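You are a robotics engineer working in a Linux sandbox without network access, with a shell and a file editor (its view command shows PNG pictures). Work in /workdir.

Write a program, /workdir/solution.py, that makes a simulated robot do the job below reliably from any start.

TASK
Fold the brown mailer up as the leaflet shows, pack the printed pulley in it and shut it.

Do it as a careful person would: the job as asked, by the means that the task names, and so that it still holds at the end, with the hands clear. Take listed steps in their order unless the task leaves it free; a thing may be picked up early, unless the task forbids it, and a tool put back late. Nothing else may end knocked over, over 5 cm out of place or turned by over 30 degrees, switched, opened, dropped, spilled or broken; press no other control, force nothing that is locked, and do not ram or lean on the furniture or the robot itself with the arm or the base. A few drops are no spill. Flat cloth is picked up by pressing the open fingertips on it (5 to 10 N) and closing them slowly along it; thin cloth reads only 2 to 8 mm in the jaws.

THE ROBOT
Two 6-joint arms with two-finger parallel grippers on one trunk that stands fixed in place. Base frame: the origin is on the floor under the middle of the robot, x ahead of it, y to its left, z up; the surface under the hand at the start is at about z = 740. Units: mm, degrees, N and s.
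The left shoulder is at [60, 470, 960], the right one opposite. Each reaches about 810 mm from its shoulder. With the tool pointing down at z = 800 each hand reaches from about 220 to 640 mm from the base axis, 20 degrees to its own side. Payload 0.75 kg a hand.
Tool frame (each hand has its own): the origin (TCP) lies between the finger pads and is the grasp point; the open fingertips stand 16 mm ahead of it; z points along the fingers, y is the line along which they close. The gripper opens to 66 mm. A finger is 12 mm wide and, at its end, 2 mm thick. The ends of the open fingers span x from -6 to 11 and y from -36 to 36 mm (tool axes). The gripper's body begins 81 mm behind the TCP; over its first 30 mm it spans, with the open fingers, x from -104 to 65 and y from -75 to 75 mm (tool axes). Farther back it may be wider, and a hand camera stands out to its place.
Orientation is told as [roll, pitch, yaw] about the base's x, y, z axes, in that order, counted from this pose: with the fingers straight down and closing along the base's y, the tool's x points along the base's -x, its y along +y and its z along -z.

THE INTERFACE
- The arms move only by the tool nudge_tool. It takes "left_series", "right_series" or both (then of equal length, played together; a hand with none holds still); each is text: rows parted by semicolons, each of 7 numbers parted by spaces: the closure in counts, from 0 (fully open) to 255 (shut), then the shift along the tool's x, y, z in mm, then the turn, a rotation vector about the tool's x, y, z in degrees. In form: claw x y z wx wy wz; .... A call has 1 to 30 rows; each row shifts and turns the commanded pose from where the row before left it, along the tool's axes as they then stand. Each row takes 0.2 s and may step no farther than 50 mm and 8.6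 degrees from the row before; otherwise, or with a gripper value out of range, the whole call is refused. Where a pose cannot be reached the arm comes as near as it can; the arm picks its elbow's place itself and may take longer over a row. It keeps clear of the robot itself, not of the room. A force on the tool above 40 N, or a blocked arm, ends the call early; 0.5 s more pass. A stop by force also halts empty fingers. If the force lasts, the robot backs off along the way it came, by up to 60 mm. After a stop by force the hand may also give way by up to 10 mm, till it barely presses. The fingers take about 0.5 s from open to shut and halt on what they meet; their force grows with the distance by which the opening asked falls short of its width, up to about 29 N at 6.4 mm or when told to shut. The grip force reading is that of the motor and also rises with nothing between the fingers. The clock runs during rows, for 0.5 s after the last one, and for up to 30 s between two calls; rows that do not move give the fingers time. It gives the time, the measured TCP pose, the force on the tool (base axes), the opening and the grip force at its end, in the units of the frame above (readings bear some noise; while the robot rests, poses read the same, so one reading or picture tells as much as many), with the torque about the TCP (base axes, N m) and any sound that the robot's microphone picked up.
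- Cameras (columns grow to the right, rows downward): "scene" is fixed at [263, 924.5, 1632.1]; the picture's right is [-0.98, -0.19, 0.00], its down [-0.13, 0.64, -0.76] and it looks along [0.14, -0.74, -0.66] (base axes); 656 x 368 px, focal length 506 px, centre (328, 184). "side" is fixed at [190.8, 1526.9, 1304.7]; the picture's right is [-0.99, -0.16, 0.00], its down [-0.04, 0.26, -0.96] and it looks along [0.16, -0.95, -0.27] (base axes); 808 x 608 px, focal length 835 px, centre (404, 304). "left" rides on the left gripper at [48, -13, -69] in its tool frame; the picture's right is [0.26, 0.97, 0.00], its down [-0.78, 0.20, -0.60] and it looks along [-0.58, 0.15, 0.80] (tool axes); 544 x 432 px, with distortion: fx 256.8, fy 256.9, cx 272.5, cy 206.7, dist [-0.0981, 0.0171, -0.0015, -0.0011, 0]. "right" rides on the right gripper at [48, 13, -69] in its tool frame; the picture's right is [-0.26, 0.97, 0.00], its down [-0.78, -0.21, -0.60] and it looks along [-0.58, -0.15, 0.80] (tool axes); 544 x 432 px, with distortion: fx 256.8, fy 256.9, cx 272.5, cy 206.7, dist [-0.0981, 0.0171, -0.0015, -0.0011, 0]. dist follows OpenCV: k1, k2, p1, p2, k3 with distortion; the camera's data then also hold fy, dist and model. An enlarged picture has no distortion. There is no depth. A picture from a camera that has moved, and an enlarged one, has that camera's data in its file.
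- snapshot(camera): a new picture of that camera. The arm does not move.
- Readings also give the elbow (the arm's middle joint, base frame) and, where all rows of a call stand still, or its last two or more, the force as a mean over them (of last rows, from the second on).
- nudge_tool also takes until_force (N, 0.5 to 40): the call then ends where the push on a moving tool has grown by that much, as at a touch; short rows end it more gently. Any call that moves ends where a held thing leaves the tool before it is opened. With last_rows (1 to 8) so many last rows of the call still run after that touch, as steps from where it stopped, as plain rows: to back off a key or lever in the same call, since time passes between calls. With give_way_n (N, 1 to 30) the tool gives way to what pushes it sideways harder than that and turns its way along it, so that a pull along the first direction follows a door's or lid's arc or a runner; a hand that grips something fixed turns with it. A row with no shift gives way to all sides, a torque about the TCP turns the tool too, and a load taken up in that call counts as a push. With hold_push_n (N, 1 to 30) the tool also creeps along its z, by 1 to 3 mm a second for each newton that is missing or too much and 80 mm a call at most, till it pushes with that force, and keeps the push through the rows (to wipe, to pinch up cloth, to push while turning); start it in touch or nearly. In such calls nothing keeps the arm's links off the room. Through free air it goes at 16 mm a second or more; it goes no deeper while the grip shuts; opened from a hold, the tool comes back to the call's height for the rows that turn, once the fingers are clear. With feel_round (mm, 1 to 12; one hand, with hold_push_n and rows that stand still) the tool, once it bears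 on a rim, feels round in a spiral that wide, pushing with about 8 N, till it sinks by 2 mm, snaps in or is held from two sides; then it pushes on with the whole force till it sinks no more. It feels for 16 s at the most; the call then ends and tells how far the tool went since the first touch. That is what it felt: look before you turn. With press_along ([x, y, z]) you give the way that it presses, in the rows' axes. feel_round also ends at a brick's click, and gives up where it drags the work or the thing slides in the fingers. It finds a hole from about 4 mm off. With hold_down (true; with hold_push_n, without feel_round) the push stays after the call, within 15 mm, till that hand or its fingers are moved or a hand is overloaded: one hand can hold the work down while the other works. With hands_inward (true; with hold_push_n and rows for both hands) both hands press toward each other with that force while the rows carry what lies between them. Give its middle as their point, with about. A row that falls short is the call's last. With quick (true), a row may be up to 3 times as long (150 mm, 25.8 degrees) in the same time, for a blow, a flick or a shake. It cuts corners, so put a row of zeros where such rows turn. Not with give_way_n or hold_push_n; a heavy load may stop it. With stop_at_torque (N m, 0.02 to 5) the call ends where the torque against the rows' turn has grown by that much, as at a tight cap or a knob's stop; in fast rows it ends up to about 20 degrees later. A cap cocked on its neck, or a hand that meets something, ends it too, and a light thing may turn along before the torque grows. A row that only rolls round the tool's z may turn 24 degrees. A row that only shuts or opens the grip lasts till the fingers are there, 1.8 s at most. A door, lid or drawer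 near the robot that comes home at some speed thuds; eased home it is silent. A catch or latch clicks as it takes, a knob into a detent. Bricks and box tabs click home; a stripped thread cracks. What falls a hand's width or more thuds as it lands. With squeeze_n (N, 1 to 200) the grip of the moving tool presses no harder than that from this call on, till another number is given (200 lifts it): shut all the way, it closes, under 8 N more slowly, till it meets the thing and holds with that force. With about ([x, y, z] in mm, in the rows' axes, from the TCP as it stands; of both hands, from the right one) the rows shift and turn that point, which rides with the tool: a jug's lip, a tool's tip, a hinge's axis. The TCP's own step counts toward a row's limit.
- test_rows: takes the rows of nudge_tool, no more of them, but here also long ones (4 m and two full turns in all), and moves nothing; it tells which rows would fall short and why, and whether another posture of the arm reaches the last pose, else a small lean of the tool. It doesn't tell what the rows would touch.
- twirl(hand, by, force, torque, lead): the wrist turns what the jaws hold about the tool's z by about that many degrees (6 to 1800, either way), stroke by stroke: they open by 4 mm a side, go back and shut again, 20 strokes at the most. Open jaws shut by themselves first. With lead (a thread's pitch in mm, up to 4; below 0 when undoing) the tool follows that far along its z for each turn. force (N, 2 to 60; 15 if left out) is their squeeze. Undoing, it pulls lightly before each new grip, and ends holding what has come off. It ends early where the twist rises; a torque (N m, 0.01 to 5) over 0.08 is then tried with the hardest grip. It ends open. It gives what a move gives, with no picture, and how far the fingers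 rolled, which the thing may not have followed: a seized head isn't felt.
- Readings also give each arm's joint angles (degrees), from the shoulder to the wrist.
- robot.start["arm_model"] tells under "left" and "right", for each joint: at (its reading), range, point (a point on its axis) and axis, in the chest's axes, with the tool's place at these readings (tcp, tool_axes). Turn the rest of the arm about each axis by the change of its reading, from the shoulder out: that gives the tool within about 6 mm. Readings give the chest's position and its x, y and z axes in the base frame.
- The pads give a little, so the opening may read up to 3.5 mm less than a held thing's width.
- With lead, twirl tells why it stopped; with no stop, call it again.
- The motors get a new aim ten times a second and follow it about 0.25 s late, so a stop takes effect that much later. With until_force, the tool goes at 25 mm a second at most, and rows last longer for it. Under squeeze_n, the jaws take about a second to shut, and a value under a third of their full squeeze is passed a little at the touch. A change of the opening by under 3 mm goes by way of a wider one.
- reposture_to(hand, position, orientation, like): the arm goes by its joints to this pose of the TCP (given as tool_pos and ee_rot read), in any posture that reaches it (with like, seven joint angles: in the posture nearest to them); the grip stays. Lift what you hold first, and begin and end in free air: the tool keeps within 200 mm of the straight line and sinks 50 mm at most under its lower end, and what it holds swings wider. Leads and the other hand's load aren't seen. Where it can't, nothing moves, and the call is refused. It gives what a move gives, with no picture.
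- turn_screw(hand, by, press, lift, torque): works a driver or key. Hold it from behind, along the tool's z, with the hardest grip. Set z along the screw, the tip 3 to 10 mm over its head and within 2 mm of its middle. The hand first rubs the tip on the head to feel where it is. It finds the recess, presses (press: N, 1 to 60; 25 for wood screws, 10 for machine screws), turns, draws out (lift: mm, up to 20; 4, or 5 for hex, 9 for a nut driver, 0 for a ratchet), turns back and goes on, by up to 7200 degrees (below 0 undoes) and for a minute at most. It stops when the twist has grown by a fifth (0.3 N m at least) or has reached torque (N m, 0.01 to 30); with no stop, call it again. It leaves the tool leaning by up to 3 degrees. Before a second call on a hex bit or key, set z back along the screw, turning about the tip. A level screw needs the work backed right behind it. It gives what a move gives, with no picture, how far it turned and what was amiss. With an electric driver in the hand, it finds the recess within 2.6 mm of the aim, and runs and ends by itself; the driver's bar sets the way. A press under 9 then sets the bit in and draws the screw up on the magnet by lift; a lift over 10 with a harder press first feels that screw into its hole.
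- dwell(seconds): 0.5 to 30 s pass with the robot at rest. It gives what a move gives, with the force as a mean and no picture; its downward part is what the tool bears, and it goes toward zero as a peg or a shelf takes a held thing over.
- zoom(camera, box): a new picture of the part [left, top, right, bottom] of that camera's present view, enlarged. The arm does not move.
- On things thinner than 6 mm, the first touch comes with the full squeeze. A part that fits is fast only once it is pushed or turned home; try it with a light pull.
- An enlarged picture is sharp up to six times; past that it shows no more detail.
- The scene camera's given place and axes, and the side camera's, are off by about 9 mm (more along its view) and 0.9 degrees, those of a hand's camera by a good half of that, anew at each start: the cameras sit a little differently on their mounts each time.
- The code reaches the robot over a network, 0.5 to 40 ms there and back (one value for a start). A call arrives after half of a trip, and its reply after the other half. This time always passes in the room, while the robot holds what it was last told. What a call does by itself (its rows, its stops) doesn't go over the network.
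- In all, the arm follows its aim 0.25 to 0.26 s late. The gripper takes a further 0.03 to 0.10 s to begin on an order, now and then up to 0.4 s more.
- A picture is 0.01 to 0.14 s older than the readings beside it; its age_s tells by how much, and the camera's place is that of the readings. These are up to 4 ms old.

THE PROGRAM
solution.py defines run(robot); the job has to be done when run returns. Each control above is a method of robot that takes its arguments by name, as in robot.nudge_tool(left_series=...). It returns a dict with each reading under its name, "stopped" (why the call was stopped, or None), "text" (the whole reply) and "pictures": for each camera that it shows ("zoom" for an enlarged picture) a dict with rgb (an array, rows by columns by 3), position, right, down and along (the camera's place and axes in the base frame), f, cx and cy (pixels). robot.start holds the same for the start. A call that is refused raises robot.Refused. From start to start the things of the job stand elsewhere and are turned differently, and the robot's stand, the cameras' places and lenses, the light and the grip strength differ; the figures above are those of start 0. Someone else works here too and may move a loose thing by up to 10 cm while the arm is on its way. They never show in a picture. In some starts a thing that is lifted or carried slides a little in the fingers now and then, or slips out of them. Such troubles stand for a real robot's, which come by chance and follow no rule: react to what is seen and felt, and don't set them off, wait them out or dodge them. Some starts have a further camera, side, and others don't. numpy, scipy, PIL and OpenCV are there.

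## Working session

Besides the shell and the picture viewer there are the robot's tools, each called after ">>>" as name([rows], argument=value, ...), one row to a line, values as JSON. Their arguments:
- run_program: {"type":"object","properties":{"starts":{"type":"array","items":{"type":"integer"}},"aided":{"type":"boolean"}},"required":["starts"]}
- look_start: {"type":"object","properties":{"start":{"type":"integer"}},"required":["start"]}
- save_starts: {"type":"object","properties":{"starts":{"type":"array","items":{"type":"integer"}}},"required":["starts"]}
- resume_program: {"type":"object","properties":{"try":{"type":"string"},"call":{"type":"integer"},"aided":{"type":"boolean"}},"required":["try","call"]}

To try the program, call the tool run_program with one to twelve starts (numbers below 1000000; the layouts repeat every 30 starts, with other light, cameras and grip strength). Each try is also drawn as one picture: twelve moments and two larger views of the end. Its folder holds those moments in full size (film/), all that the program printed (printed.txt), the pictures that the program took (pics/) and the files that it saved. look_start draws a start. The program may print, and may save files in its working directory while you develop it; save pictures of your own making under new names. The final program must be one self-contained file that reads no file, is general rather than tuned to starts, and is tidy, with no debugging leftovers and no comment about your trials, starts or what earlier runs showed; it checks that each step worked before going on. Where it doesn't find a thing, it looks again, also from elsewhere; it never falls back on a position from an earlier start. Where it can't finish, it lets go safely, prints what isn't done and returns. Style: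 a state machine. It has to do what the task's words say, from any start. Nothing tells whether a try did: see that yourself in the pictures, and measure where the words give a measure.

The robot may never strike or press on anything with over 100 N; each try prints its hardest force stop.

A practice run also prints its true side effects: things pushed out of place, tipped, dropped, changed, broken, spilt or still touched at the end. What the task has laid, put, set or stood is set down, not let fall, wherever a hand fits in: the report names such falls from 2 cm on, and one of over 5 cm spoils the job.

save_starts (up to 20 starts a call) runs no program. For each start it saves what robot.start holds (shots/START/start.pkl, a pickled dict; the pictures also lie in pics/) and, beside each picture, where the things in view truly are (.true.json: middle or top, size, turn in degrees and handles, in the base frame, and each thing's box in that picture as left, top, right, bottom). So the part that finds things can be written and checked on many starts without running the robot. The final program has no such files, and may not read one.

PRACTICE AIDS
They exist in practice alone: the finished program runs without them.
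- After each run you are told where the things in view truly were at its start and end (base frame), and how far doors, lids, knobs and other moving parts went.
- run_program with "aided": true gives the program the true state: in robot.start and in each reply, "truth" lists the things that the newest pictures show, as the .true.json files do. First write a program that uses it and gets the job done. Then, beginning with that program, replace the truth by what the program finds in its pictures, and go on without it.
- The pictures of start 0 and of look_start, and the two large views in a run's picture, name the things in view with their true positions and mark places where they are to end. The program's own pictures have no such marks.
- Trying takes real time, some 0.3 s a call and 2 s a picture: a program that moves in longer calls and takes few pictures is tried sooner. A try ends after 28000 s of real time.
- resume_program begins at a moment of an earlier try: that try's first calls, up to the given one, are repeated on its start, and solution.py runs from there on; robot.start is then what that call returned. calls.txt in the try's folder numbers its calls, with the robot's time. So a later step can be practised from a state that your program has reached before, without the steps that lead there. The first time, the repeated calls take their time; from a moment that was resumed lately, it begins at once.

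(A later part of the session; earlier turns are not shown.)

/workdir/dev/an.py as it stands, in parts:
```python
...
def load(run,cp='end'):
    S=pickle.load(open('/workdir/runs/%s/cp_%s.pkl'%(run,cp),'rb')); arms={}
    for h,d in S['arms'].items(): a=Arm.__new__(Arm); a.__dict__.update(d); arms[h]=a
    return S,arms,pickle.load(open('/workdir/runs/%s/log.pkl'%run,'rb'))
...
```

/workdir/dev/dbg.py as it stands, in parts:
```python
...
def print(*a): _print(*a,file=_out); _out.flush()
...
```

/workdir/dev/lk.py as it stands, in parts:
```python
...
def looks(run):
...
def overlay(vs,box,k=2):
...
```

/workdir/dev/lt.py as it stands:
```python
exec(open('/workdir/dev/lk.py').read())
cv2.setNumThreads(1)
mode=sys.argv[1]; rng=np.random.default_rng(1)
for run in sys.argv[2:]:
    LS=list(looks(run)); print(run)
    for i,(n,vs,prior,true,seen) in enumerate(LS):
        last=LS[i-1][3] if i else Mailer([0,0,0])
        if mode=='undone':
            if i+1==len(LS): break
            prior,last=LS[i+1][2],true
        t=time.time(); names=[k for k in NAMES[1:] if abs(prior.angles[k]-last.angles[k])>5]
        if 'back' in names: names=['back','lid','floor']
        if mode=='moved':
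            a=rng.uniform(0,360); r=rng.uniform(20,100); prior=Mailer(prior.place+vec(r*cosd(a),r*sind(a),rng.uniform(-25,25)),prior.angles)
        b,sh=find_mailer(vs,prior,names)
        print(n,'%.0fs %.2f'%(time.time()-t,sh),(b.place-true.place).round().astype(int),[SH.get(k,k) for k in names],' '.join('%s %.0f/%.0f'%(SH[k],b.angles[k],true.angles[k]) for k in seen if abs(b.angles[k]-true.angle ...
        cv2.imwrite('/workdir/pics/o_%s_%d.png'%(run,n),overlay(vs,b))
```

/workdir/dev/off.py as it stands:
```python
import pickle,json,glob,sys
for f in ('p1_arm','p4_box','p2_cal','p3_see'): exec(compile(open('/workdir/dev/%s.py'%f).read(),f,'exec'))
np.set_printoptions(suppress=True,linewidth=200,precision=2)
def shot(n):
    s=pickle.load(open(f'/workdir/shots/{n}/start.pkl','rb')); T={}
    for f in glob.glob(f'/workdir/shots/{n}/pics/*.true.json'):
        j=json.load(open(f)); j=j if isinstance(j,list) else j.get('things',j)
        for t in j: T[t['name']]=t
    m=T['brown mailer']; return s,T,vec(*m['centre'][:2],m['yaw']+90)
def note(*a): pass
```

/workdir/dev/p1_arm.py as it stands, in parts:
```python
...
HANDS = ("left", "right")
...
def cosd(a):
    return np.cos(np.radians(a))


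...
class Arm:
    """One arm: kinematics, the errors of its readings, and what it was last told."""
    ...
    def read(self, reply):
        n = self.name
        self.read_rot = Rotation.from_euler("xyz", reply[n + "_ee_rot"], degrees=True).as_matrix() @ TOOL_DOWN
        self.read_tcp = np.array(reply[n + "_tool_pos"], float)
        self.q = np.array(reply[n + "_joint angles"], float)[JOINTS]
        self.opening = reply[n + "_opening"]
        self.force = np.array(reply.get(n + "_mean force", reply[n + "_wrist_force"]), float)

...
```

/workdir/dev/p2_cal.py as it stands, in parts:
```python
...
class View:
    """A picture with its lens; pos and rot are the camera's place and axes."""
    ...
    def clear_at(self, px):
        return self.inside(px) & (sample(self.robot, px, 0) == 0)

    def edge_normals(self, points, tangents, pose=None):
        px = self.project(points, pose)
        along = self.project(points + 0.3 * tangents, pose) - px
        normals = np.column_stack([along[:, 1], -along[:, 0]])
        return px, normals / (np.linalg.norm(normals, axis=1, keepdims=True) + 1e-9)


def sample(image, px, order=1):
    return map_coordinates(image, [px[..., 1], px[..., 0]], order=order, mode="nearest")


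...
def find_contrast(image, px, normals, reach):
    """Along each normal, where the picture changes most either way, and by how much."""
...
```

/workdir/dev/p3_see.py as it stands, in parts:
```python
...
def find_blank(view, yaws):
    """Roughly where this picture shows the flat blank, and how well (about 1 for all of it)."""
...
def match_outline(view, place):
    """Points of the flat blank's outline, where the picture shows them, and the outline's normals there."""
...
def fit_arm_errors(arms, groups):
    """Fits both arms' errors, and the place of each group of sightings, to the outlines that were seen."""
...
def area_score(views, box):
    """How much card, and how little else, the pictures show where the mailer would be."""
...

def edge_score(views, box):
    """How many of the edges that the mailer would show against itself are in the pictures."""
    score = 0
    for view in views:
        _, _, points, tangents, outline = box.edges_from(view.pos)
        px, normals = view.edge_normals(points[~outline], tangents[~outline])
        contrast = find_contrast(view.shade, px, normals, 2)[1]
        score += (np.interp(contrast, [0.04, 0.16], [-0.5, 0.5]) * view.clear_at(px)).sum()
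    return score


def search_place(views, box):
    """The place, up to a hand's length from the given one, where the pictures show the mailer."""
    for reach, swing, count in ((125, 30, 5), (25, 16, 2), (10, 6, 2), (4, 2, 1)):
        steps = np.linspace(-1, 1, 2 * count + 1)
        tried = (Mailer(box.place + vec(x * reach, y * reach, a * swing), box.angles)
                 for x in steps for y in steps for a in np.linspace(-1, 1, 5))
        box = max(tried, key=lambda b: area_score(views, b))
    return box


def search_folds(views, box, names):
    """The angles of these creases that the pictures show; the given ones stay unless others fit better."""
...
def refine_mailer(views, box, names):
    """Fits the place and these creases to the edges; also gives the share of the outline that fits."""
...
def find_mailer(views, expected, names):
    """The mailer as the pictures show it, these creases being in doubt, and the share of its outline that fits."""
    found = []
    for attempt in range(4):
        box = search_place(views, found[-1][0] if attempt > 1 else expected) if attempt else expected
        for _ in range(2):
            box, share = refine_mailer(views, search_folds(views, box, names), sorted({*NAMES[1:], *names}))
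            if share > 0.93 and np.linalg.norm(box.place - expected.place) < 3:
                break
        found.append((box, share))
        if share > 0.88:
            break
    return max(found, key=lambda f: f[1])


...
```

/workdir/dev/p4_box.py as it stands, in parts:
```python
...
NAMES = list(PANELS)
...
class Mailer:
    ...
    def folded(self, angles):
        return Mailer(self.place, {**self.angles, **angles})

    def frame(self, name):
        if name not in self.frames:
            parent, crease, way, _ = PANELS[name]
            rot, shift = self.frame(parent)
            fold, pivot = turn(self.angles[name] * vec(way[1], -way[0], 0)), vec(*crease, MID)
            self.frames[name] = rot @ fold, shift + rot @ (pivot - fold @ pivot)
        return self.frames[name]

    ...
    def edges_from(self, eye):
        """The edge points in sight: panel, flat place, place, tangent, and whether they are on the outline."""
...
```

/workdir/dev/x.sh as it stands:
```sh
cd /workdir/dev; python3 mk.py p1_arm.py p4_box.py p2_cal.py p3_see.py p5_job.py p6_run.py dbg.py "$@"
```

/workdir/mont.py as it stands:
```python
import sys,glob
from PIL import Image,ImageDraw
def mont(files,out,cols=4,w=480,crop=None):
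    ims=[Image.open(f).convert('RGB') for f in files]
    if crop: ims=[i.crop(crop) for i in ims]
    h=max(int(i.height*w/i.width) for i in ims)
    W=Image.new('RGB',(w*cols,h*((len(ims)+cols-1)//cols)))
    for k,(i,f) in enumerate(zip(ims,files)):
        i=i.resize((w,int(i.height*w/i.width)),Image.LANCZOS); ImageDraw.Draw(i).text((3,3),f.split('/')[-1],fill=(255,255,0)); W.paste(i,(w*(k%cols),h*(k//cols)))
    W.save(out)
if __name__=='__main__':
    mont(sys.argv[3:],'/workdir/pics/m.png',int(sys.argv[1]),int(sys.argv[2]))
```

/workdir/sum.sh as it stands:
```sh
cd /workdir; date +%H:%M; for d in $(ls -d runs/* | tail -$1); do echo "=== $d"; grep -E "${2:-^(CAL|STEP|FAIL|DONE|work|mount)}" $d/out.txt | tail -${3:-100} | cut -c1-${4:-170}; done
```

>>> run_program(starts=[3,4,5,6,9,15], aided=true)

```text
start 3: the program ran to its end; ended at 858 s after 419 calls; force stops 0; side effects: none; picture: runs/049_start3/film.png
truly, at the start (base frame, mm): brown mailer middle [394.0, -90.0, 741.0], turned -95.0 degrees; printed pulley middle [688.0, 227.0, 756.0], turned 58.0 degrees; brown mailer inside top [398.0, -91.0, 743.0], turned -95.0 degrees; brown mailer right front ear middle [306.0, -192.0, 741.0], turned to -0.0 degrees (shut 90.0, open 0.0); brown mailer right outer wall middle [384.0, -205.0, 741.0], turned to -0.0 degrees (shut 90.0, open 0.0); brown mailer front wall middle [314.0, -84.0, 741.0], turned to 0.0 degrees (shut 90.0, open 0.0); brown mailer right wall top middle [382.0, -235.0, 741.0], turned to 0.0 degrees (shut 90.0, open 0.0); brown mailer right inner wall middle [379.0, -264.0, 741.0], turned to 0.0 degrees (shut 90.0, open 0.0); brown mailer right back ear middle [464.0, -205.0, 741.0], turned to 0.0 degrees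 (shut 90.0, open 0.0); brown mailer back wall middle [475.0, -97.0, 741.0], turned to -0.0 degrees (shut 90.0, open 0.0); brown mailer left front ear middle [325.0, 24.0, 741.0], turned to -0.0 degrees (shut 90.0, open 0.0); brown mailer left outer wall middle [404.0, 24.0, 741.0], turned to -0.0 degrees (shut 90.0, open 0.0); brown mailer right lid wing middle [546.0, -200.0, 741.0], turned to 0.0 degrees (shut 90.0, open 0.0); brown mailer left wall top middle [407.0, 54.0, 741.0], turned to 0.0 degrees (shut 90.0, open 0.0); brown mailer left back ear middle [482.0, 11.0, 741.0], turned to 0.0 degrees (shut 90.0, open 0.0); brown mailer lid middle [553.0, -104.0, 741.0], turned to -0.0 degrees (shut 90.0, open 0.0)
truly, at the end (base frame, mm): brown mailer middle [389.0, -23.0, 742.0], turned -98.0 degrees; printed pulley middle [394.0, -24.0, 755.0], turned 89.0 degrees; brown mailer inside top [393.0, -23.0, 743.0], turned -98.0 degrees; brown mailer right wall top middle [376.0, -107.0, 794.0], turned to 95.0 degrees (shut 90.0, open 0.0); brown mailer left wall top middle [401.0, 61.0, 795.0], turned to 83.0 degrees (shut 90.0, open 0.0); brown mailer left front ear middle [371.0, 66.0, 767.0], turned to 89.5 degrees (shut 90.0, open 0.0); brown mailer right front ear middle [346.0, -103.0, 767.0], turned to 89.5 degrees (shut 90.0, open 0.0); brown mailer right outer wall middle [376.0, -110.0, 768.0], turned to 89.5 degrees (shut 90.0, open 0.0); brown mailer right lid wing middle [378.0, -99.0, 773.0], turned to 91.4 degrees (shut 90.0, open 0.0); brown mailer left lid wing middle [400.0, 53.0, 773.0], turned to 92.5 degrees (shut 90.0, open 0.0); brown mailer left outer wall middle [402.0, 65.0, 768.0], turned to 89.5 degrees (shut 90.0, open 0.0); brown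 mailer right inner wall middle [377.0, -104.0, 768.0], turned to 84.9 degrees (shut 90.0, open 0.0); brown mailer left inner wall middle [401.0, 58.0, 769.0], turned to 96.1 degrees (shut 90.0, open 0.0); brown mailer right back ear middle [406.0, -111.0, 766.0], turned to 89.5 degrees (shut 90.0, open 0.0); brown mailer left back ear middle [431.0, 57.0, 766.0], turned to 89.5 degrees (shut 90.0, open 0.0); brown mailer lid middle [389.0, -23.0, 792.0], turned to 91.0 degrees (shut 90.0, open 0.0)
truly, parts that move: brown mailer right front ear turns from 90 (shut) to 0 (open) degrees: -0 at the start, -12 to 151.9 on the way, 89.5 at the end; brown mailer right outer wall turns from 90 (shut) to 0 (open) degrees: -0 at the start, -0.1 to 90.5 on the way, 89.5 at the end; brown mailer front wall turns from 90 (shut) to 0 (open) degrees: 0 at the start, 0 to 140.5 on the way, 89 at the end; brown mailer right wall top turns from 90 (shut) to 0 (open) degrees: 0 at the start, -1.1 to 98.4 on the way, 95 at the end; brown mailer right inner wall turns from 90 (shut) to 0 (open) degrees: 0 at the start, 0 to 109.8 on the way, 84.9 at the end; brown mailer right back ear turns from 90 (shut) to 0 (open) degrees: 0 at the start, -27.8 to 141.4 on the way, 89.5 at the end; brown mailer back wall turns from 90 (shut) to 0 (open) degrees: -0 at the start, -0 to 91.5 on the way, 91.4 at the end; brown mailer left front ear turns from 90 (shut) to 0 (open) degrees: -0 at the start, -14.5 to 148.6 on the way, 89.5 at the end

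start 4: the program ran to its end; ended at 979 s after 495 calls; force stops 0; side effects: none; picture: runs/049_start4/film.png
truly, at the start (base frame, mm): brown mailer middle [387.0, 31.0, 741.0], turned -68.0 degrees; printed pulley middle [435.0, 298.0, 756.0], turned 10.0 degrees; brown mailer inside top [391.0, 32.0, 743.0], turned -68.0 degrees; order tray middle [435.0, 298.0, 745.0], turned 10.0 degrees; brown mailer left inner wall middle [323.0, 192.0, 741.0], turned to 0.0 degrees (shut 90.0, open 0.0); brown mailer front wall middle [313.0, 1.0, 741.0], turned to 0.0 degrees (shut 90.0, open 0.0); brown mailer right front ear middle [354.0, -100.0, 741.0], turned to -0.0 degrees (shut 90.0, open 0.0); brown mailer left back ear middle [421.0, 161.0, 741.0], turned to 0.0 degrees (shut 90.0, open 0.0); brown mailer left wall top middle [334.0, 165.0, 741.0], turned to 0.0 degrees (shut 90.0, open 0.0); brown mailer left lid wing middle [501.0, 180.0, 741.0], turned to 0.0 degrees (shut 90.0, open 0.0); brown mailer left outer wall middle [345.0, 137.0, 741.0], turned to -0.0 degrees (shut 90.0, open 0.0); brown mailer right outer wall middle [430.0, -76.0, 741.0], turned to -0.0 degrees (shut 90.0, open 0.0); brown mailer right wall top middle [441.0, -104.0, 741.0], turned to 0.0 degrees (shut 90.0, open 0.0); brown mailer left front ear middle [274.0, 102.0, 741.0], turned to -0.0 degrees (shut 90.0, open 0.0); brown mailer right inner wall middle [452.0, -131.0, 741.0], turned to 0.0 degrees (shut 90.0, open 0.0); brown mailer back wall middle [462.0, 61.0, 741.0], turned to -0.0 degrees (shut 90.0, open 0.0)
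truly, at the end (base frame, mm): brown mailer middle [373.0, -15.0, 742.0], turned -95.0 degrees; printed pulley middle [382.0, -17.0, 755.0], turned -78.0 degrees; brown mailer inside top [377.0, -16.0, 743.0], turned -95.0 degrees; brown mailer left wall top middle [380.0, 70.0, 795.0], turned to 81.0 degrees (shut 90.0, open 0.0); brown mailer right wall top middle [365.0, -100.0, 794.0], turned to 95.0 degrees (shut 90.0, open 0.0); brown mailer left front ear middle [349.0, 72.0, 767.0], turned to 89.5 degrees (shut 90.0, open 0.0); brown mailer right front ear middle [334.0, -97.0, 767.0], turned to 89.5 degrees (shut 90.0, open 0.0); brown mailer left lid wing middle [379.0, 60.0, 773.0], turned to 92.8 degrees (shut 90.0, open 0.0); brown mailer left outer wall middle [380.0, 73.0, 768.0], turned to 89.5 degrees (shut 90.0, open 0.0); brown mailer left inner wall middle [380.0, 66.0, 770.0], turned to 98.1 degrees (shut 90.0, open 0.0); brown mailer right outer wall middle [365.0, -104.0, 768.0], turned to 89.5 degrees (shut 90.0, open 0.0); brown mailer right lid wing middle [366.0, -91.0, 773.0], turned to 92.5 degrees (shut 90.0, open 0.0); brown mailer right inner wall middle [365.0, -97.0, 768.0], turned to 85.1 degrees (shut 90.0, open 0.0); brown mailer left back ear middle [410.0, 67.0, 766.0], turned to 89.5 degrees (shut 90.0, open 0.0); brown mailer right back ear middle [395.0, -103.0, 766.0], turned to 89.5 degrees (shut 90.0, open 0.0); brown mailer lid middle [373.0, -15.0, 792.0], turned to 91.0 degrees (shut 90.0, open 0.0)
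truly, parts that move: brown mailer left inner wall turns from 90 (shut) to 0 (open) degrees: 0 at the start, 0 to 110.5 on the way, 98.1 at the end; brown mailer front wall turns from 90 (shut) to 0 (open) degrees: 0 at the start, 0 to 141 on the way, 88.9 at the end; brown mailer right front ear turns from 90 (shut) to 0 (open) degrees: -0 at the start, -13.2 to 149.1 on the way, 89.5 at the end; brown mailer left back ear turns from 90 (shut) to 0 (open) degrees: 0 at the start, -29.3 to 143.9 on the way, 89.5 at the end; brown mailer left wall top turns from 90 (shut) to 0 (open) degrees: 0 at the start, -0.9 to 98 on the way, 81 at the end; brown mailer left lid wing turns from 90 (shut) to 0 (open) degrees: 0 at the start, 0 to 155.9 on the way, 92.8 at the end; brown mailer left outer wall turns from 90 (shut) to 0 (open) degrees: -0 at the start, -2.8 to 90.5 on the way, 89.5 at the end; brown mailer right outer wall turns from 90 (shut) to 0 (open) degrees: -0 at the start, -0.1 to 90.5 on the way, 89.5 at the end

start 5: the program ran to its end; ended at 68 s after 77 calls; force stops 0; side effects: none; picture: runs/049_start5/film.png
truly, at the start (base frame, mm): brown mailer middle [295.0, 33.0, 741.0], turned -87.0 degrees; printed pulley middle [517.0, 298.0, 756.0], turned -118.0 degrees; brown mailer inside top [299.0, 33.0, 743.0], turned -87.0 degrees; brown mailer right outer wall middle [302.0, -82.0, 741.0], turned to -0.0 degrees (shut 90.0, open 0.0); brown mailer right front ear middle [223.0, -80.0, 741.0], turned to -0.0 degrees (shut 90.0, open 0.0); brown mailer right wall top middle [304.0, -111.0, 741.0], turned to 0.0 degrees (shut 90.0, open 0.0); brown mailer front wall middle [215.0, 28.0, 741.0], turned to 0.0 degrees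 (shut 90.0, open 0.0); brown mailer right back ear middle [381.0, -70.0, 741.0], turned to 0.0 degrees (shut 90.0, open 0.0); brown mailer right inner wall middle [306.0, -141.0, 741.0], turned to 0.0 degrees (shut 90.0, open 0.0); brown mailer back wall middle [376.0, 38.0, 741.0], turned to -0.0 degrees (shut 90.0, open 0.0); order tray middle [517.0, 298.0, 745.0], turned -118.0 degrees; brown mailer right lid wing middle [461.0, -53.0, 741.0], turned to 0.0 degrees (shut 90.0, open 0.0); brown mailer left outer wall middle [288.0, 148.0, 741.0], turned to -0.0 degrees (shut 90.0, open 0.0); brown mailer left front ear middle [210.0, 137.0, 741.0], turned to -0.0 degrees (shut 90.0, open 0.0); brown mailer lid middle [454.0, 43.0, 741.0], turned to -0.0 degrees (shut 90.0, open 0.0); brown mailer left back ear middle [368.0, 146.0, 741.0], turned to 0.0 degrees (shut 90.0, open 0.0)
truly, at the end (base frame, mm): brown mailer middle [295.0, 33.0, 741.0], turned -87.0 degrees; printed pulley middle [517.0, 298.0, 756.0], turned -118.0 degrees; brown mailer inside top [299.0, 33.0, 743.0], turned -87.0 degrees; brown mailer left back ear middle [368.0, 146.0, 741.0], turned to 0.0 degrees (shut 90.0, open 0.0); brown mailer left outer wall middle [288.0, 148.0, 741.0], turned to -0.0 degrees (shut 90.0, open 0.0); brown mailer left wall top middle [287.0, 178.0, 741.0], turned to 0.0 degrees (shut 90.0, open 0.0); brown mailer right inner wall middle [306.0, -141.0, 741.0], turned to 0.0 degrees (shut 90.0, open 0.0); brown mailer right wall top middle [304.0, -111.0, 741.0], turned to 0.0 degrees (shut 90.0, open 0.0); brown mailer left inner wall middle [285.0, 207.0, 741.0], turned to 0.0 degrees (shut 90.0, open 0.0); brown mailer back wall middle [376.0, 38.0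, 741.0], turned to -0.0 degrees (shut 90.0, open 0.0); brown mailer right outer wall middle [302.0, -82.0, 741.0], turned to -0.0 degrees (shut 90.0, open 0.0); brown mailer left lid wing middle [450.0, 139.0, 741.0], turned to 0.0 degrees (shut 90.0, open 0.0); brown mailer right back ear middle [381.0, -70.0, 741.0], turned to 0.0 degrees (shut 90.0, open 0.0); brown mailer left front ear middle [210.0, 137.0, 741.0], turned to -0.0 degrees (shut 90.0, open 0.0); brown mailer lid middle [454.0, 43.0, 741.0], turned to -0.0 degrees (shut 90.0, open 0.0); brown mailer right front ear middle [223.0, -80.0, 741.0], turned to -0.0 degrees (shut 90.0, open 0.0)
truly, parts that move: brown mailer right outer wall turns from 90 (shut) to 0 (open) degrees: -0 at the start, -0 to -0 on the way, -0 at the end; brown mailer right front ear turns from 90 (shut) to 0 (open) degrees: -0 at the start, -0 to -0 on the way, -0 at the end; brown mailer right wall top turns from 90 (shut) to 0 (open) degrees: 0 at the start, 0 to 0 on the way, 0 at the end; brown mailer front wall turns from 90 (shut) to 0 (open) degrees: 0 at the start, 0 to 0 on the way, 0 at the end; brown mailer right back ear turns from 90 (shut) to 0 (open) degrees: 0 at the start, 0 to 0 on the way, 0 at the end; brown mailer right inner wall turns from 90 (shut) to 0 (open) degrees: 0 at the start, 0 to 0 on the way, 0 at the end; brown mailer back wall turns from 90 (shut) to 0 (open) degrees: -0 at the start, -0 to -0 on the way, -0 at the end; brown mailer right lid wing turns from 90 (shut) to 0 (open) degrees: 0 at the start, 0 to 0 on the way, 0 at the end

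start 6: the program ran to its end; ended at 905 s after 451 calls; force stops 0; side effects: none; picture: runs/049_start6/film.png
truly, at the start (base frame, mm): brown mailer middle [353.0, 70.0, 741.0], turned -122.0 degrees; printed pulley middle [520.0, 292.0, 756.0], turned -10.0 degrees; brown mailer inside top [356.0, 68.0, 743.0], turned -122.0 degrees; brown mailer right back ear middle [363.0, -64.0, 741.0], turned to 0.0 degrees (shut 90.0, open 0.0); brown mailer right outer wall middle [292.0, -28.0, 741.0], turned to -0.0 degrees (shut 90.0, open 0.0); brown mailer right wall top middle [276.0, -53.0, 741.0], turned to 0.0 degrees (shut 90.0, open 0.0); brown mailer back wall middle [422.0, 27.0, 741.0], turned to -0.0 degrees (shut 90.0, open 0.0); brown mailer right inner wall middle [261.0, -78.0, 741.0], turned to 0.0 degrees (shut 90.0, open 0.0); brown mailer right lid wing middle [438.0, -97.0, 741.0], turned to 0.0 degrees (shut 90.0, open 0.0); brown mailer right front ear middle [229.0, 20.0, 741.0], turned to -0.0 degrees (shut 90.0, open 0.0); brown mailer lid middle [488.0, -15.0, 741.0], turned to -0.0 degrees (shut 90.0, open 0.0); brown mailer front wall middle [285.0, 112.0, 741.0], turned to 0.0 degrees (shut 90.0, open 0.0); brown mailer left front ear middle [343.0, 204.0, 741.0], turned to -0.0 degrees (shut 90.0, open 0.0); brown mailer left wall top middle [430.0, 193.0, 741.0], turned to 0.0 degrees (shut 90.0, open 0.0); brown mailer left outer wall middle [414.0, 167.0, 741.0], turned to -0.0 degrees (shut 90.0, open 0.0); brown mailer left inner wall middle [445.0, 218.0, 741.0], turned to 0.0 degrees (shut 90.0, open 0.0)
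truly, at the end (base frame, mm): brown mailer middle [366.0, -18.0, 741.0], turned -99.0 degrees; printed pulley middle [376.0, -19.0, 755.0], turned -100.0 degrees; brown mailer inside top [370.0, -18.0, 743.0], turned -99.0 degrees; brown mailer right wall top middle [354.0, -102.0, 795.0], turned to 86.7 degrees (shut 90.0, open 0.0); brown mailer left wall top middle [379.0, 67.0, 795.0], turned to 80.1 degrees (shut 90.0, open 0.0); brown mailer left front ear middle [349.0, 71.0, 767.0], turned to 89.5 degrees (shut 90.0, open 0.0); brown mailer right front ear middle [323.0, -97.0, 767.0], turned to 89.5 degrees (shut 90.0, open 0.0); brown mailer right lid wing middle [355.0, -93.0, 773.0], turned to 91.6 degrees (shut 90.0, open 0.0); brown mailer left lid wing middle [378.0, 57.0, 773.0], turned to 93.3 degrees (shut 90.0, open 0.0); brown mailer right outer wall middle [353.0, -105.0, 768.0], turned to 89.5 degrees (shut 90.0, open 0.0); brown mailer left outer wall middle [380.0, 70.0, 768.0], turned to 89.6 degrees (shut 90.0, open 0.0); brown mailer left inner wall middle [379.0, 63.0, 770.0], turned to 99.0 degrees (shut 90.0, open 0.0); brown mailer right inner wall middle [354.0, -98.0, 769.0], turned to 93.1 degrees (shut 90.0, open 0.0); brown mailer right back ear middle [383.0, -106.0, 766.0], turned to 89.5 degrees (shut 90.0, open 0.0); brown mailer left back ear middle [409.0, 62.0, 766.0], turned to 89.5 degrees (shut 90.0, open 0.0); brown mailer lid middle [367.0, -18.0, 792.0], turned to 91.1 degrees (shut 90.0, open 0.0)
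truly, parts that move: brown mailer right back ear turns from 90 (shut) to 0 (open) degrees: 0 at the start, -27.8 to 141.6 on the way, 89.5 at the end; brown mailer right outer wall turns from 90 (shut) to 0 (open) degrees: -0 at the start, -0.1 to 90.5 on the way, 89.5 at the end; brown mailer right wall top turns from 90 (shut) to 0 (open) degrees: 0 at the start, -1 to 98 on the way, 86.7 at the end; brown mailer back wall turns from 90 (shut) to 0 (open) degrees: -0 at the start, -0 to 91.5 on the way, 91.4 at the end; brown mailer right inner wall turns from 90 (shut) to 0 (open) degrees: 0 at the start, 0 to 110.1 on the way, 93.1 at the end; brown mailer right lid wing turns from 90 (shut) to 0 (open) degrees: 0 at the start, -9.9 to 153.7 on the way, 91.6 at the end; brown mailer right front ear turns from 90 (shut) to 0 (open) degrees: -0 at the start, -19.6 to 147.1 on the way, 89.5 at the end; brown mailer lid turns from 90 (shut) to 0 (open) degrees: -0 at the start, -0.2 to 91.1 on the way, 91.1 at the end

start 9: the program ran to its end; ended at 828 s after 419 calls; force stops 0; side effects: none; picture: runs/049_start9/film.png
truly, at the start (base frame, mm): brown mailer middle [330.0, -1.0, 741.0], turned -90.0 degrees; printed pulley middle [509.0, 341.0, 756.0], turned -36.0 degrees; brown mailer inside top [334.0, -1.0, 743.0], turned -90.0 degrees; order tray middle [509.0, 341.0, 745.0], turned -36.0 degrees; brown mailer left inner wall middle [331.0, 174.0, 741.0], turned to 0.0 degrees (shut 90.0, open 0.0); brown mailer left wall top middle [331.0, 144.0, 741.0], turned to 0.0 degrees (shut 90.0, open 0.0); brown mailer left back ear middle [410.0, 107.0, 741.0], turned to 0.0 degrees (shut 90.0, open 0.0); brown mailer right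 front ear middle [251.0, -109.0, 741.0], turned to -0.0 degrees (shut 90.0, open 0.0); brown mailer front wall middle [250.0, 0.0, 741.0], turned to 0.0 degrees (shut 90.0, open 0.0); brown mailer right outer wall middle [330.0, -116.0, 741.0], turned to -0.0 degrees (shut 90.0, open 0.0); brown mailer left outer wall middle [331.0, 114.0, 741.0], turned to -0.0 degrees (shut 90.0, open 0.0); brown mailer right wall top middle [330.0, -146.0, 741.0], turned to 0.0 degrees (shut 90.0, open 0.0); brown mailer left lid wing middle [491.0, 95.0, 741.0], turned to 0.0 degrees (shut 90.0, open 0.0); brown mailer right inner wall middle [329.0, -175.0, 741.0], turned to 0.0 degrees (shut 90.0, open 0.0); brown mailer right back ear middle [409.0, -109.0, 741.0], turned to 0.0 degrees (shut 90.0, open 0.0); brown mailer back wall middle [411.0, -1.0, 741.0], turned to -0.0 degrees (shut 90.0, open 0.0)
truly, at the end (base frame, mm): brown mailer middle [363.0, -11.0, 741.0], turned -96.0 degrees; printed pulley middle [509.0, 341.0, 756.0], turned -36.0 degrees; brown mailer inside top [367.0, -12.0, 743.0], turned -96.0 degrees; brown mailer left lid wing middle [411.0, 60.0, 848.0], turned to 92.2 degrees (shut 90.0, open 0.0); brown mailer right lid wing middle [394.0, -92.0, 848.0], turned to 91.6 degrees (shut 90.0, open 0.0); brown mailer tuck flap middle [424.0, -18.0, 922.0], turned to -1.8 degrees (shut 90.0, open 0.0); brown mailer left wall top middle [372.0, 73.0, 795.0], turned to 79.5 degrees (shut 90.0, open 0.0); brown mailer right wall top middle [353.0, -96.0, 795.0], turned to 79.7 degrees (shut 90.0, open 0.0); brown mailer left front ear middle [342.0, 77.0, 767.0], turned to 89.5 degrees (shut 90.0, open 0.0); brown mailer left outer wall middle [373.0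, 77.0, 768.0], turned to 89.5 degrees (shut 90.0, open 0.0); brown mailer left inner wall middle [372.0, 70.0, 770.0], turned to 99.6 degrees (shut 90.0, open 0.0); brown mailer right front ear middle [323.0, -92.0, 767.0], turned to 89.5 degrees (shut 90.0, open 0.0); brown mailer lid middle [422.0, -18.0, 847.0], turned to 3.1 degrees (shut 90.0, open 0.0); brown mailer right outer wall middle [353.0, -99.0, 768.0], turned to 89.5 degrees (shut 90.0, open 0.0); brown mailer right inner wall middle [354.0, -92.0, 770.0], turned to 99.4 degrees (shut 90.0, open 0.0); brown mailer left back ear middle [405.0, 70.0, 768.0], turned to 89.4 degrees (shut 90.0, open 0.0)
truly, parts that move: brown mailer left inner wall turns from 90 (shut) to 0 (open) degrees: 0 at the start, 0 to 109.7 on the way, 99.6 at the end; brown mailer left wall top turns from 90 (shut) to 0 (open) degrees: 0 at the start, -1.1 to 92.6 on the way, 79.5 at the end; brown mailer left back ear turns from 90 (shut) to 0 (open) degrees: 0 at the start, -27.7 to 142.3 on the way, 89.4 at the end; brown mailer right front ear turns from 90 (shut) to 0 (open) degrees: -0 at the start, -15.9 to 144.2 on the way, 89.5 at the end; brown mailer front wall turns from 90 (shut) to 0 (open) degrees: 0 at the start, 0 to 142 on the way, 89.6 at the end; brown mailer right outer wall turns from 90 (shut) to 0 (open) degrees: -0 at the start, -0.1 to 90.5 on the way, 89.5 at the end; brown mailer left outer wall turns from 90 (shut) to 0 (open) degrees: -0 at the start, -2.5 to 90.5 on the way, 89.5 at the end; brown mailer right wall top turns from 90 (shut) to 0 (open) degrees: 0 at the start, -0.9 to 97.1 on the way, 79.7 at the end

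start 15: the program ran to its end; ended at 900 s after 434 calls; force stops 0; side effects: none; picture: runs/049_start15/film.png
truly, at the start (base frame, mm): brown mailer middle [260.0, 38.0, 741.0], turned -75.0 degrees; printed pulley middle [498.0, 308.0, 756.0], turned -69.0 degrees; brown mailer inside top [264.0, 39.0, 743.0], turned -75.0 degrees; brown mailer left lid wing middle [391.0, 172.0, 741.0], turned to 0.0 degrees (shut 90.0, open 0.0); brown mailer left back ear middle [309.0, 163.0, 741.0], turned to 0.0 degrees (shut 90.0, open 0.0); order tray middle [498.0, 308.0, 745.0], turned -69.0 degrees; brown mailer left inner wall middle [216.0, 207.0, 741.0], turned to 0.0 degrees (shut 90.0, open 0.0); brown mailer left wall top middle [223.0, 178.0, 741.0], turned to 0.0 degrees (shut 90.0, open 0.0); brown mailer right outer wall middle [289.0, -73.0, 741.0], turned to -0.0 degrees (shut 90.0, open 0.0); brown mailer back wall middle [338.0, 59.0, 741.0], turned to -0.0 degrees (shut 90.0, open 0.0); brown mailer right back ear middle [364.0, -47.0, 741.0], turned to 0.0 degrees (shut 90.0, open 0.0); brown mailer right wall top middle [296.0, -102.0, 741.0], turned to 0.0 degrees (shut 90.0, open 0.0); brown mailer left outer wall middle [231.0, 149.0, 741.0], turned to -0.0 degrees (shut 90.0, open 0.0); brown mailer front wall middle [182.0, 18.0, 741.0], turned to 0.0 degrees (shut 90.0, open 0.0); brown mailer right front ear middle [211.0, -87.0, 741.0], turned to -0.0 degrees (shut 90.0, open 0.0); brown mailer right inner wall middle [304.0, -130.0, 741.0], turned to 0.0 degrees (shut 90.0, open 0.0)
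truly, at the end (base frame, mm): brown mailer middle [369.0, -5.0, 741.0], turned -98.0 degrees; printed pulley middle [379.0, -5.0, 755.0], turned -159.0 degrees; brown mailer inside top [373.0, -5.0, 743.0], turned -98.0 degrees; brown mailer left wall top middle [382.0, 80.0, 795.0], turned to 80.2 degrees (shut 90.0, open 0.0); brown mailer right wall top middle [357.0, -89.0, 795.0], turned to 83.3 degrees (shut 90.0, open 0.0); brown mailer left front ear middle [351.0, 84.0, 767.0], turned to 89.5 degrees (shut 90.0, open 0.0); brown mailer left lid wing middle [381.0, 71.0, 773.0], turned to 91.9 degrees (shut 90.0, open 0.0); brown mailer left outer wall middle [382.0, 83.0, 768.0], turned to 89.6 degrees (shut 90.0, open 0.0); brown mailer left inner wall middle [381.0, 76.0, 770.0], turned to 98.9 degrees (shut 90.0, open 0.0); brown mailer right front ear middle [326.0, -84.0, 767.0], turned to 89.5 degrees (shut 90.0, open 0.0); brown mailer right outer wall middle [356.0, -92.0, 768.0], turned to 89.5 degrees (shut 90.0, open 0.0); brown mailer right lid wing middle [358.0, -80.0, 773.0], turned to 92.7 degrees (shut 90.0, open 0.0); brown mailer right inner wall middle [357.0, -85.0, 769.0], turned to 95.8 degrees (shut 90.0, open 0.0); brown mailer left back ear middle [411.0, 75.0, 766.0], turned to 89.5 degrees (shut 90.0, open 0.0); brown mailer right back ear middle [386.0, -93.0, 766.0], turned to 89.5 degrees (shut 90.0, open 0.0); brown mailer lid middle [370.0, -5.0, 792.0], turned to 91.1 degrees (shut 90.0, open 0.0)
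truly, parts that move: brown mailer left lid wing turns from 90 (shut) to 0 (open) degrees: 0 at the start, 0 to 154.4 on the way, 91.9 at the end; brown mailer left back ear turns from 90 (shut) to 0 (open) degrees: 0 at the start, -28.2 to 144.1 on the way, 89.5 at the end; brown mailer left inner wall turns from 90 (shut) to 0 (open) degrees: 0 at the start, 0 to 110.8 on the way, 98.9 at the end; brown mailer left wall top turns from 90 (shut) to 0 (open) degrees: 0 at the start, -1 to 98.1 on the way, 80.2 at the end; brown mailer right outer wall turns from 90 (shut) to 0 (open) degrees: -0 at the start, -0.1 to 90.6 on the way, 89.5 at the end; brown mailer back wall turns from 90 (shut) to 0 (open) degrees: -0 at the start, -0 to 91.5 on the way, 91.4 at the end; brown mailer right back ear turns from 90 (shut) to 0 (open) degrees: 0 at the start, -27.8 to 142.1 on the way, 89.5 at the end; brown mailer right wall top turns from 90 (shut) to 0 (open) degrees: 0 at the start, -0.9 to 98.4 on the way, 83.3 at the end
```

```bash
cd /workdir; sh sum.sh 6 "^(FAIL|The mailer|Not done|work|Trouble|.*Error)" 100 150; for d in $(ls -d runs/* | tail -6); do grep STEP $d/out.txt | sort | uniq -d -c | tr '\n' ';'; echo; done
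```

```text
21:50
=== runs/049_start15
work [356 -15 -5] [498 309 744]
The mailer is folded and shut, with the pulley in it.
=== runs/049_start3
work [372 -20 -5] [685 237 744]
The mailer is folded and shut, with the pulley in it.
=== runs/049_start4
work [364 -20 -5] [435 298 744]
Trouble: the left wing is not in the grip
The mailer is folded and shut, with the pulley in it.
=== runs/049_start5
Trouble: the views of the mailer do not agree
Trouble: the views of the mailer do not agree
Trouble: the views of the mailer do not agree
Trouble: the views of the mailer do not agree
Trouble: the views of the mailer do not agree
Trouble: the views of the mailer do not agree
Not done: all of the job
=== runs/049_start6
work [364 -20 -5] [526 294 744]
The mailer is folded and shut, with the pulley in it.
=== runs/049_start9
work [364 -20 -5] [512 351 744]
Trouble: the left wing is not in the grip
Trouble: the left wing is not in the grip
Trouble: the left wing is not in the grip
Not done: fold the left wing, pack the pulley, fold the flap, shut the lid
      2 STEP move the mailer within reach;

      2 STEP fold the left wing;      4 STEP move the mailer within reach;

      3 STEP move the mailer within reach;
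      5 STEP fold the left wing;
```

```bash
cd /workdir; head -9 runs/049_start5/out.txt | tr '\n' ';'; echo; grep -h "^cal" runs/049_start{3,4,6,9,15}/out.txt | awk '{printf "%s ",$NF}'; echo; grep -E "^LOOK" runs/049_start9/out.txt | tail -6 | cut -c1-120; grep -E "^LOOK" runs/049_start4/out.txt | cut -c1-120 | sed -n '1,5p;14,18p'; grep -h -oE "LOOK.*" runs/049_*/out.txt | grep -oE "[a-zA-Z]+=[-0-9]+![-0-9]+" | tr '\n' ' '; echo; grep -h -oE " [lr]w=[0-9]+" <(grep -h LOOK runs/049_*/out.txt) | tr -d '\n'; echo;  grep -h -oE " [lr][fb]e=[0-9]+" <(grep -h LOOK runs/049_*/out.txt) | tr -d '\n'; python3 mont.py 2 480 $(ls runs/049_start5/pics/*{left,right}.png | sort | sed -n 5,6p)
```

```text
mount 0.9848484848484849;mount 0.9848484848484849;match left 154 158;match right 157 162;cal [319.3, -6.7, 2.0] 2.49;Trouble: the views of the mailer do not agree;match left 149 157;match right 158 162;cal [318.5, -5.5, 2.8] 1.52;
0.38 0.4 0.41 0.43 0.5 0.52 0.71 0.32 0.4 0.43 0.34 0.38 0.44 0.55 0.66 0.66 0.23 0.3 0.39 0.41 0.45 0.44 0.49 0.64 0.74 0.27 0.37 0.42 0.4 0.42 0.4 0.42 0.5 0.62 0.25 0.3 0.48 0.39 0.41 0.45 0.53 0.57 0.59 0.29 0.35 
LOOK #312 0.98 (371 -14 -5) ro=90 rt=99 ri=88 | err [1.1 -0.1 0.7] 
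LOOK #335 0.98 (369 -12 -6) rw=96 | err [0.0 0.3 0.3] 
LOOK #358 0.95 (367 -12 -6) lw=49 | err [0.5 -0.9 0.0] lw=49!92
LOOK #375 0.96 (365 -11 -6) lw=53 | err [0.8 -0.1 0.1] lw=53!92
LOOK #396 0.96 (365 -11 -6) lw=51 | err [0.2 -0.7 -0.3] lw=51!92
LOOK #414 0.96 (363 -10 -6) lw=53 | err [-0.4 -0.9 -0.2] lw=53!92
LOOK #40 1.00 (381 -16 3)  | err [2.7 -0.7 -0.2] 
LOOK #51 1.00 (375 -20 -1)  | err [3 -2.0 -0.6] 
LOOK #62 1.00 (370 -18 -2)  | err [2.9 -1.8 -0.1] 
LOOK #71 1.00 (372 -17 -2)  | err [0.0 0.0 -0.0] 
LOOK #82 0.99 (369 -18 -4)  | err [0.0 0.0 0.2] 
LOOK #371 0.99 (379 -18 -7) rw=96 | err [0.8 -0.7 0.0] 
LOOK #390 0.95 (380 -17 -7) lw=53 | err [0.9 -0.1 0.0] lw=53!93
LOOK #409 0.99 (381 -16 -7) lw=96 | err [0.9 0.2 -0.2] 
LOOK #429 0.99 (381 -16 -7)  | err [0.9 0.0 -0.1] 
LOOK #452 0.98 (382 -16 -7) flap=52 | err [0.7 -0.6 -0.4] 
F=4!0 F=5!0 lid=104!91 lw=53!93 F=4!0 F=5!0 F=5!0 lid=96!91 F=83!78 F=83!89 lw=49!92 lw=53!92 lw=51!92 lw=53!92 
 rw=96 lw=93 rw=95 lw=97 rw=96 lw=53 lw=53 lw=96 rw=94 lw=96 rw=96 lw=49 lw=49 lw=53 lw=53 lw=51 lw=51 lw=53 lw=53
 lfe=10 rfe=84 rbe=82 lfe=87 lbe=82 lfe=10 rfe=88 rbe=81 lfe=84 lbe=83 lfe=11 rfe=86 rbe=85 lfe=87 lbe=84 lfe=11 rfe=84 rbe=79 lfe=80 lbe=86 lfe=11 rfe=84 rbe=82 lfe=87 lbe=83
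```

View /workdir/pics/m.png

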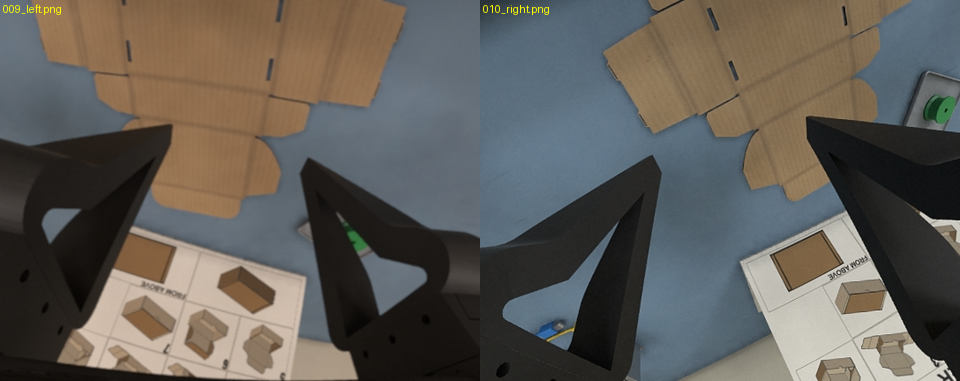

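```bash
cd /workdir/dev; cat > v1.py <<'E'
exec(open('/workdir/dev/lk.py').read())
o=[]
for a in sys.argv[1:]:
    run,k=a.split(':')
    for n,vs,prior,true,seen in looks(run):
        if n==int(k):
            v=vs[1]; o.append(np.hstack([overlay(vs,true,1),np.dstack([(v.card*127+128).astype(np.uint8)]*3)[:350,90:454]]))
cv2.imwrite('/workdir/pics/m.png',np.vstack(o))
E
python3 v1.py 049_start9:358 049_start4:390
```

```text
(no output)
```

View /workdir/pics/m.png

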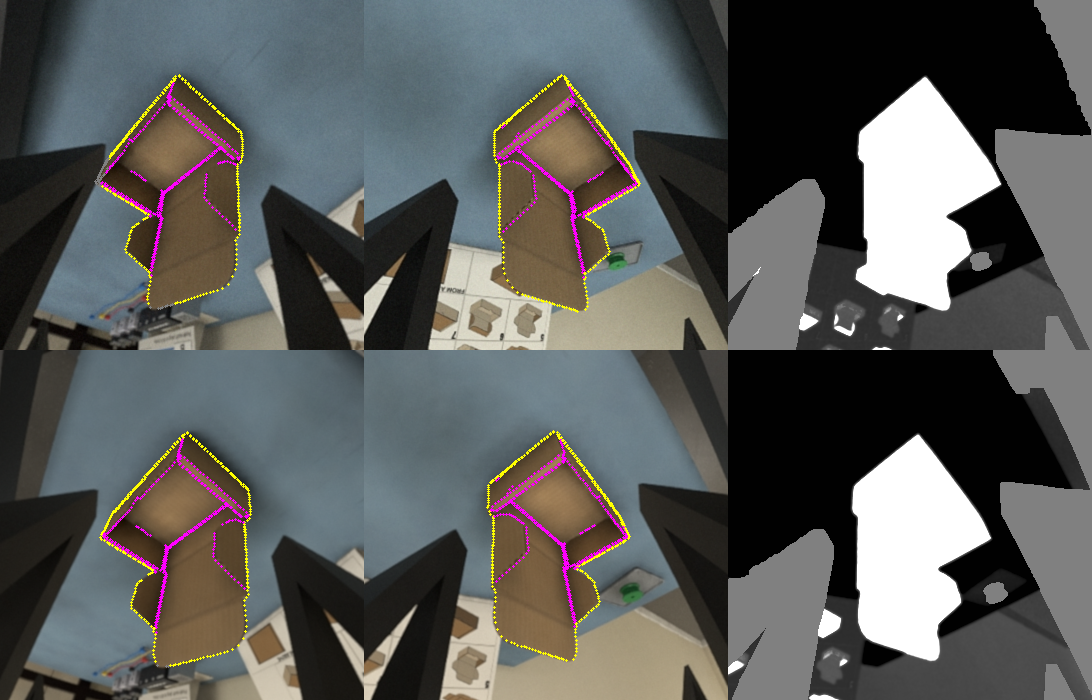

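```bash
cd /workdir/dev; cat > v2.py <<'E'
exec(open('/workdir/dev/lk.py').read())
np.set_printoptions(precision=0,linewidth=250)
def parts(vs,box):
    a=b=c=0
    for view in vs:
        pn,_,points,tangents,outline=box.edges_from(view.pos); px,normals=view.edge_normals(points,tangents); cl=view.clear_at(px)
        con=find_contrast(view.shade,px,normals,2)[1]; rise=sample(np.clip(view.tint,0,1),px-2*normals)-sample(np.clip(view.tint,0,1),px+2*normals)
        a+=(np.interp(con,[.04,.16],[-.5,.5])*cl*~outline).sum(); b+=(np.interp(con,[.02,.09],[-.5,.5])*cl*~outline).sum(); c+=(np.interp(rise,[.05,.2],[-1,0])*cl*outline).sum()
    return area_score(vs,box),a,b,c
for a in sys.argv[1:]:
    run,k=a.split(':')
    for n,vs,prior,true,seen in looks(run):
        if n==int(k):
            true=refine_mailer(vs,true,['lid','back','flap'])[0]
            view=vs[0]; 
            for ang in (92,105,120):
                pn,_,points,tangents,outline=true.folded({'left wing':ang}).edges_from(view.pos); px,normals=view.edge_normals(points,tangents); m=(pn==NAMES.index('left wing'))&~outline
                print(ang,(100*find_contrast(view.shade,px[m],normals[m],2)[1]).astype(int))
            P=np.array([parts(vs,true.folded({'left wing':w})) for w in range(44,109,8)]); print((P-P[6]).T.round().astype(int))
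E
python3 v2.py 049_start9:358 049_start4:390 048_start2:341
```

```text
92 [22 14  5  3  2  2  2  2 13 17 18 15 10 13 17 11 18 15 12 17  7  8  8  9  5  5]
105 [22  7  3  1  2  1  2  3  2  3  7  6  4  0  1  0  1  3  4  5  7  4  5]
120 [17  2  3  1  1  1  0  1  8  6  7  4  3  1  1  1  2  1  2  3  3  2  5  2  5]
[[ -7  -2  -2  -1  -1  -1   0   1  -1]
 [  1   5  -8  -9  -8  -6   0 -10 -11]
 [ -1   5  -8  -9  -8  -3   0 -10 -11]
 [-29 -15  -9  -8  -5  -1   0   0  -6]]
92 [10  6  2  0  1  0  1  1  6 20 23 21 17 17 17 18 15 17 17 12 11  9  8  9  8  7  1]
105 [11  4  1  0  1  0  3  5  9 11 14 11 10  0  0  1  1  2  5  5  6  6  2]
120 [ 9  2  1  0  0  3  6 10 14 11 14  9  6  1  0  0  1  0  0  1  1  2  3  3  5  2  2]
[[ -9  -3  -2  -2  -2  -1   0   1   0]
 [  1  11  -9 -10 -12 -10   0  -8  -8]
 [ -1  14  -9 -11 -11  -7   0  -8  -7]
 [-33  -9  -9  -9  -6  -2   0   0  -3]]
92 [ 5  5  3  2  3  1  1  2  2  2  1  1  2 13 14 17 19 17 17 19 15 16 21 11 19 15 12 12  6  4  4]
105 [7 4 4 3 1 2 1 1 1 1 6 6 4 0 0 0 1 3 5 6 6 4 4]
120 [6 3 4 2 1 0 1 0 3 5 7 6 3 1 0 0 0 0 1 1 1 3 3 3]
[[ -5  -1   0   0   0  -1   0   0  -1]
 [ -2  -4 -10  -9  -9  -6   0 -10  -9]
 [  2   4  -7  -7  -9  -2   0  -9  -7]
 [-28  -8  -8  -9  -8  -3   0   0  -2]]
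```

```bash
cd /workdir/dev; python3 - <<'E'
s=open('p3_see.py').read()
a=s.index('def edge_score'); b=s.index('def search_place')
s=s[:a]+'''def edge_score(views, box):
    """How many of the edges that the mailer would show are in the pictures, less those that are not."""
    score = 0
    for view in views:
        _, _, points, tangents, outline = box.edges_from(view.pos)
        px, normals = view.edge_normals(points, tangents)
        tint = np.clip([sample(view.tint, px + gap * normals) for gap in (-4, -2, 2, 4)], 0, 1)
        outer = np.interp(tint[1] - tint[2], [0.05, 0.2], [-1, 0])
        inner = np.interp(find_contrast(view.shade, px, normals, 2)[1], [0.03, 0.13], [-0.3, 0.6]) * (tint.min(0) > 0.8)
        score += (np.where(outline, outer, inner) * view.clear_at(px)).sum()
    return score


'''+s[b:]
s=s.replace('''            box, share = refine_mailer(views, search_folds(views, box, names), sorted({*NAMES[1:], *names}))
''','''            box = search_folds(views, box, names)
            box, share = refine_mailer(views, box, [n for n in NAMES if n in names or box.frame(n)[0][2, 2] < cosd(3)])
''')
s=s.replace('''        for _ in range(2):
            box = search_folds''','''        box = refine_mailer(views, box, [n for n in NAMES if box.frame(n)[0][2, 2] < cosd(3) and n not in names])[0]
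        for _ in range(2):
            box = search_folds''')
open('p3_see.py','w').write(s)
s=open('lt.py').read()
s=s.replace("print(n,'%.0fs","bad=sh<.93 or abs(b.place-true.place).max()>2.2 or any(abs(b.angles[k]-true.angles[k])>(20 if 'top' in k or 'inner' in k else 7 if k in names else 14) for k in seen)\n        if bad: print(n,'%.0fs")
s=s.replace("        cv2.imwrite","        if bad: cv2.imwrite")
open('lt.py','w').write(s)
E
cat > c5.py <<'E'
exec(open('/workdir/dev/off.py').read())
import time
d='/workdir/runs/049_start5'; log={e[0]:e for e in pickle.load(open(d+'/log.pkl','rb'))}; K,_=pickle.load(open(d+'/views.pkl','rb')); S=pickle.load(open(d+'/cp_end.pkl','rb')); arms={}
for h,x in S['arms'].items(): a=Arm.__new__(Arm); a.__dict__.update(x); arms[h]=a
ks=[k for k in K if k['cam'] in HANDS][2:4]; sg=[]; print(S['place'])
for k in ks:
    v=View(log[k['n']][3]['pictures'][k['cam']]); v.pos,v.rot,v.hand,v.q=k['pos'],k['rot'],k['cam'],k['q']; p=find_blank(v,range(-12,13,3)); print(p); sg.append((v,match_outline(v,p[0])))
pl=S['place'].copy()
for i in range(4): t=time.time(); print(fit_arm_errors(arms,[(pl,sg)]),pl,time.time()-t)
print([a.errors[:11] for a in arms.values()])
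E
python3 c5.py; export OMP_NUM_THREADS=1 OPENBLAS_NUM_THREADS=1; python3 lt.py plain 049_start9 049_start4 049_start3 049_start6 049_start15 048_start2 | tr -d "'," > /tmp/a.txt & python3 lt.py undone 049_start9 049_start4 049_start3 049_start6  | tr -d "'," > /tmp/b.txt; wait; cat /tmp/a.txt /tmp/b.txt
```

```text
[320.  -8.   0.]
(array([308.,  -4.,  12.]), np.float32(0.8254688))
(array([304.,  20.,   6.]), np.float32(0.6831695))
2.487693768788595 [319.25  -6.68   2.02] 0.2362837791442871
0.40537030889629655 [288.8   49.79   3.25] 0.2639620304107666
0.3994517750343213 [288.61  45.98   3.5 ] 0.14435577392578125
0.3994517423369397 [288.61  45.98   3.5 ] 0.056552886962890625
[array([-0.  , -0.1 ,  0.25, -4.37,  4.12, -2.9 , -0.44,  1.  ,  0.06,  0.  , -0.02]), array([-0.61, -0.14, -0.01,  5.96, -0.03,  1.15,  0.44, -1.  ,  0.03,  0.06,  0.03])]
Still running in the background as job /tmp/bash_jobs.1000/de67bcea9646 (pid 7653).
```

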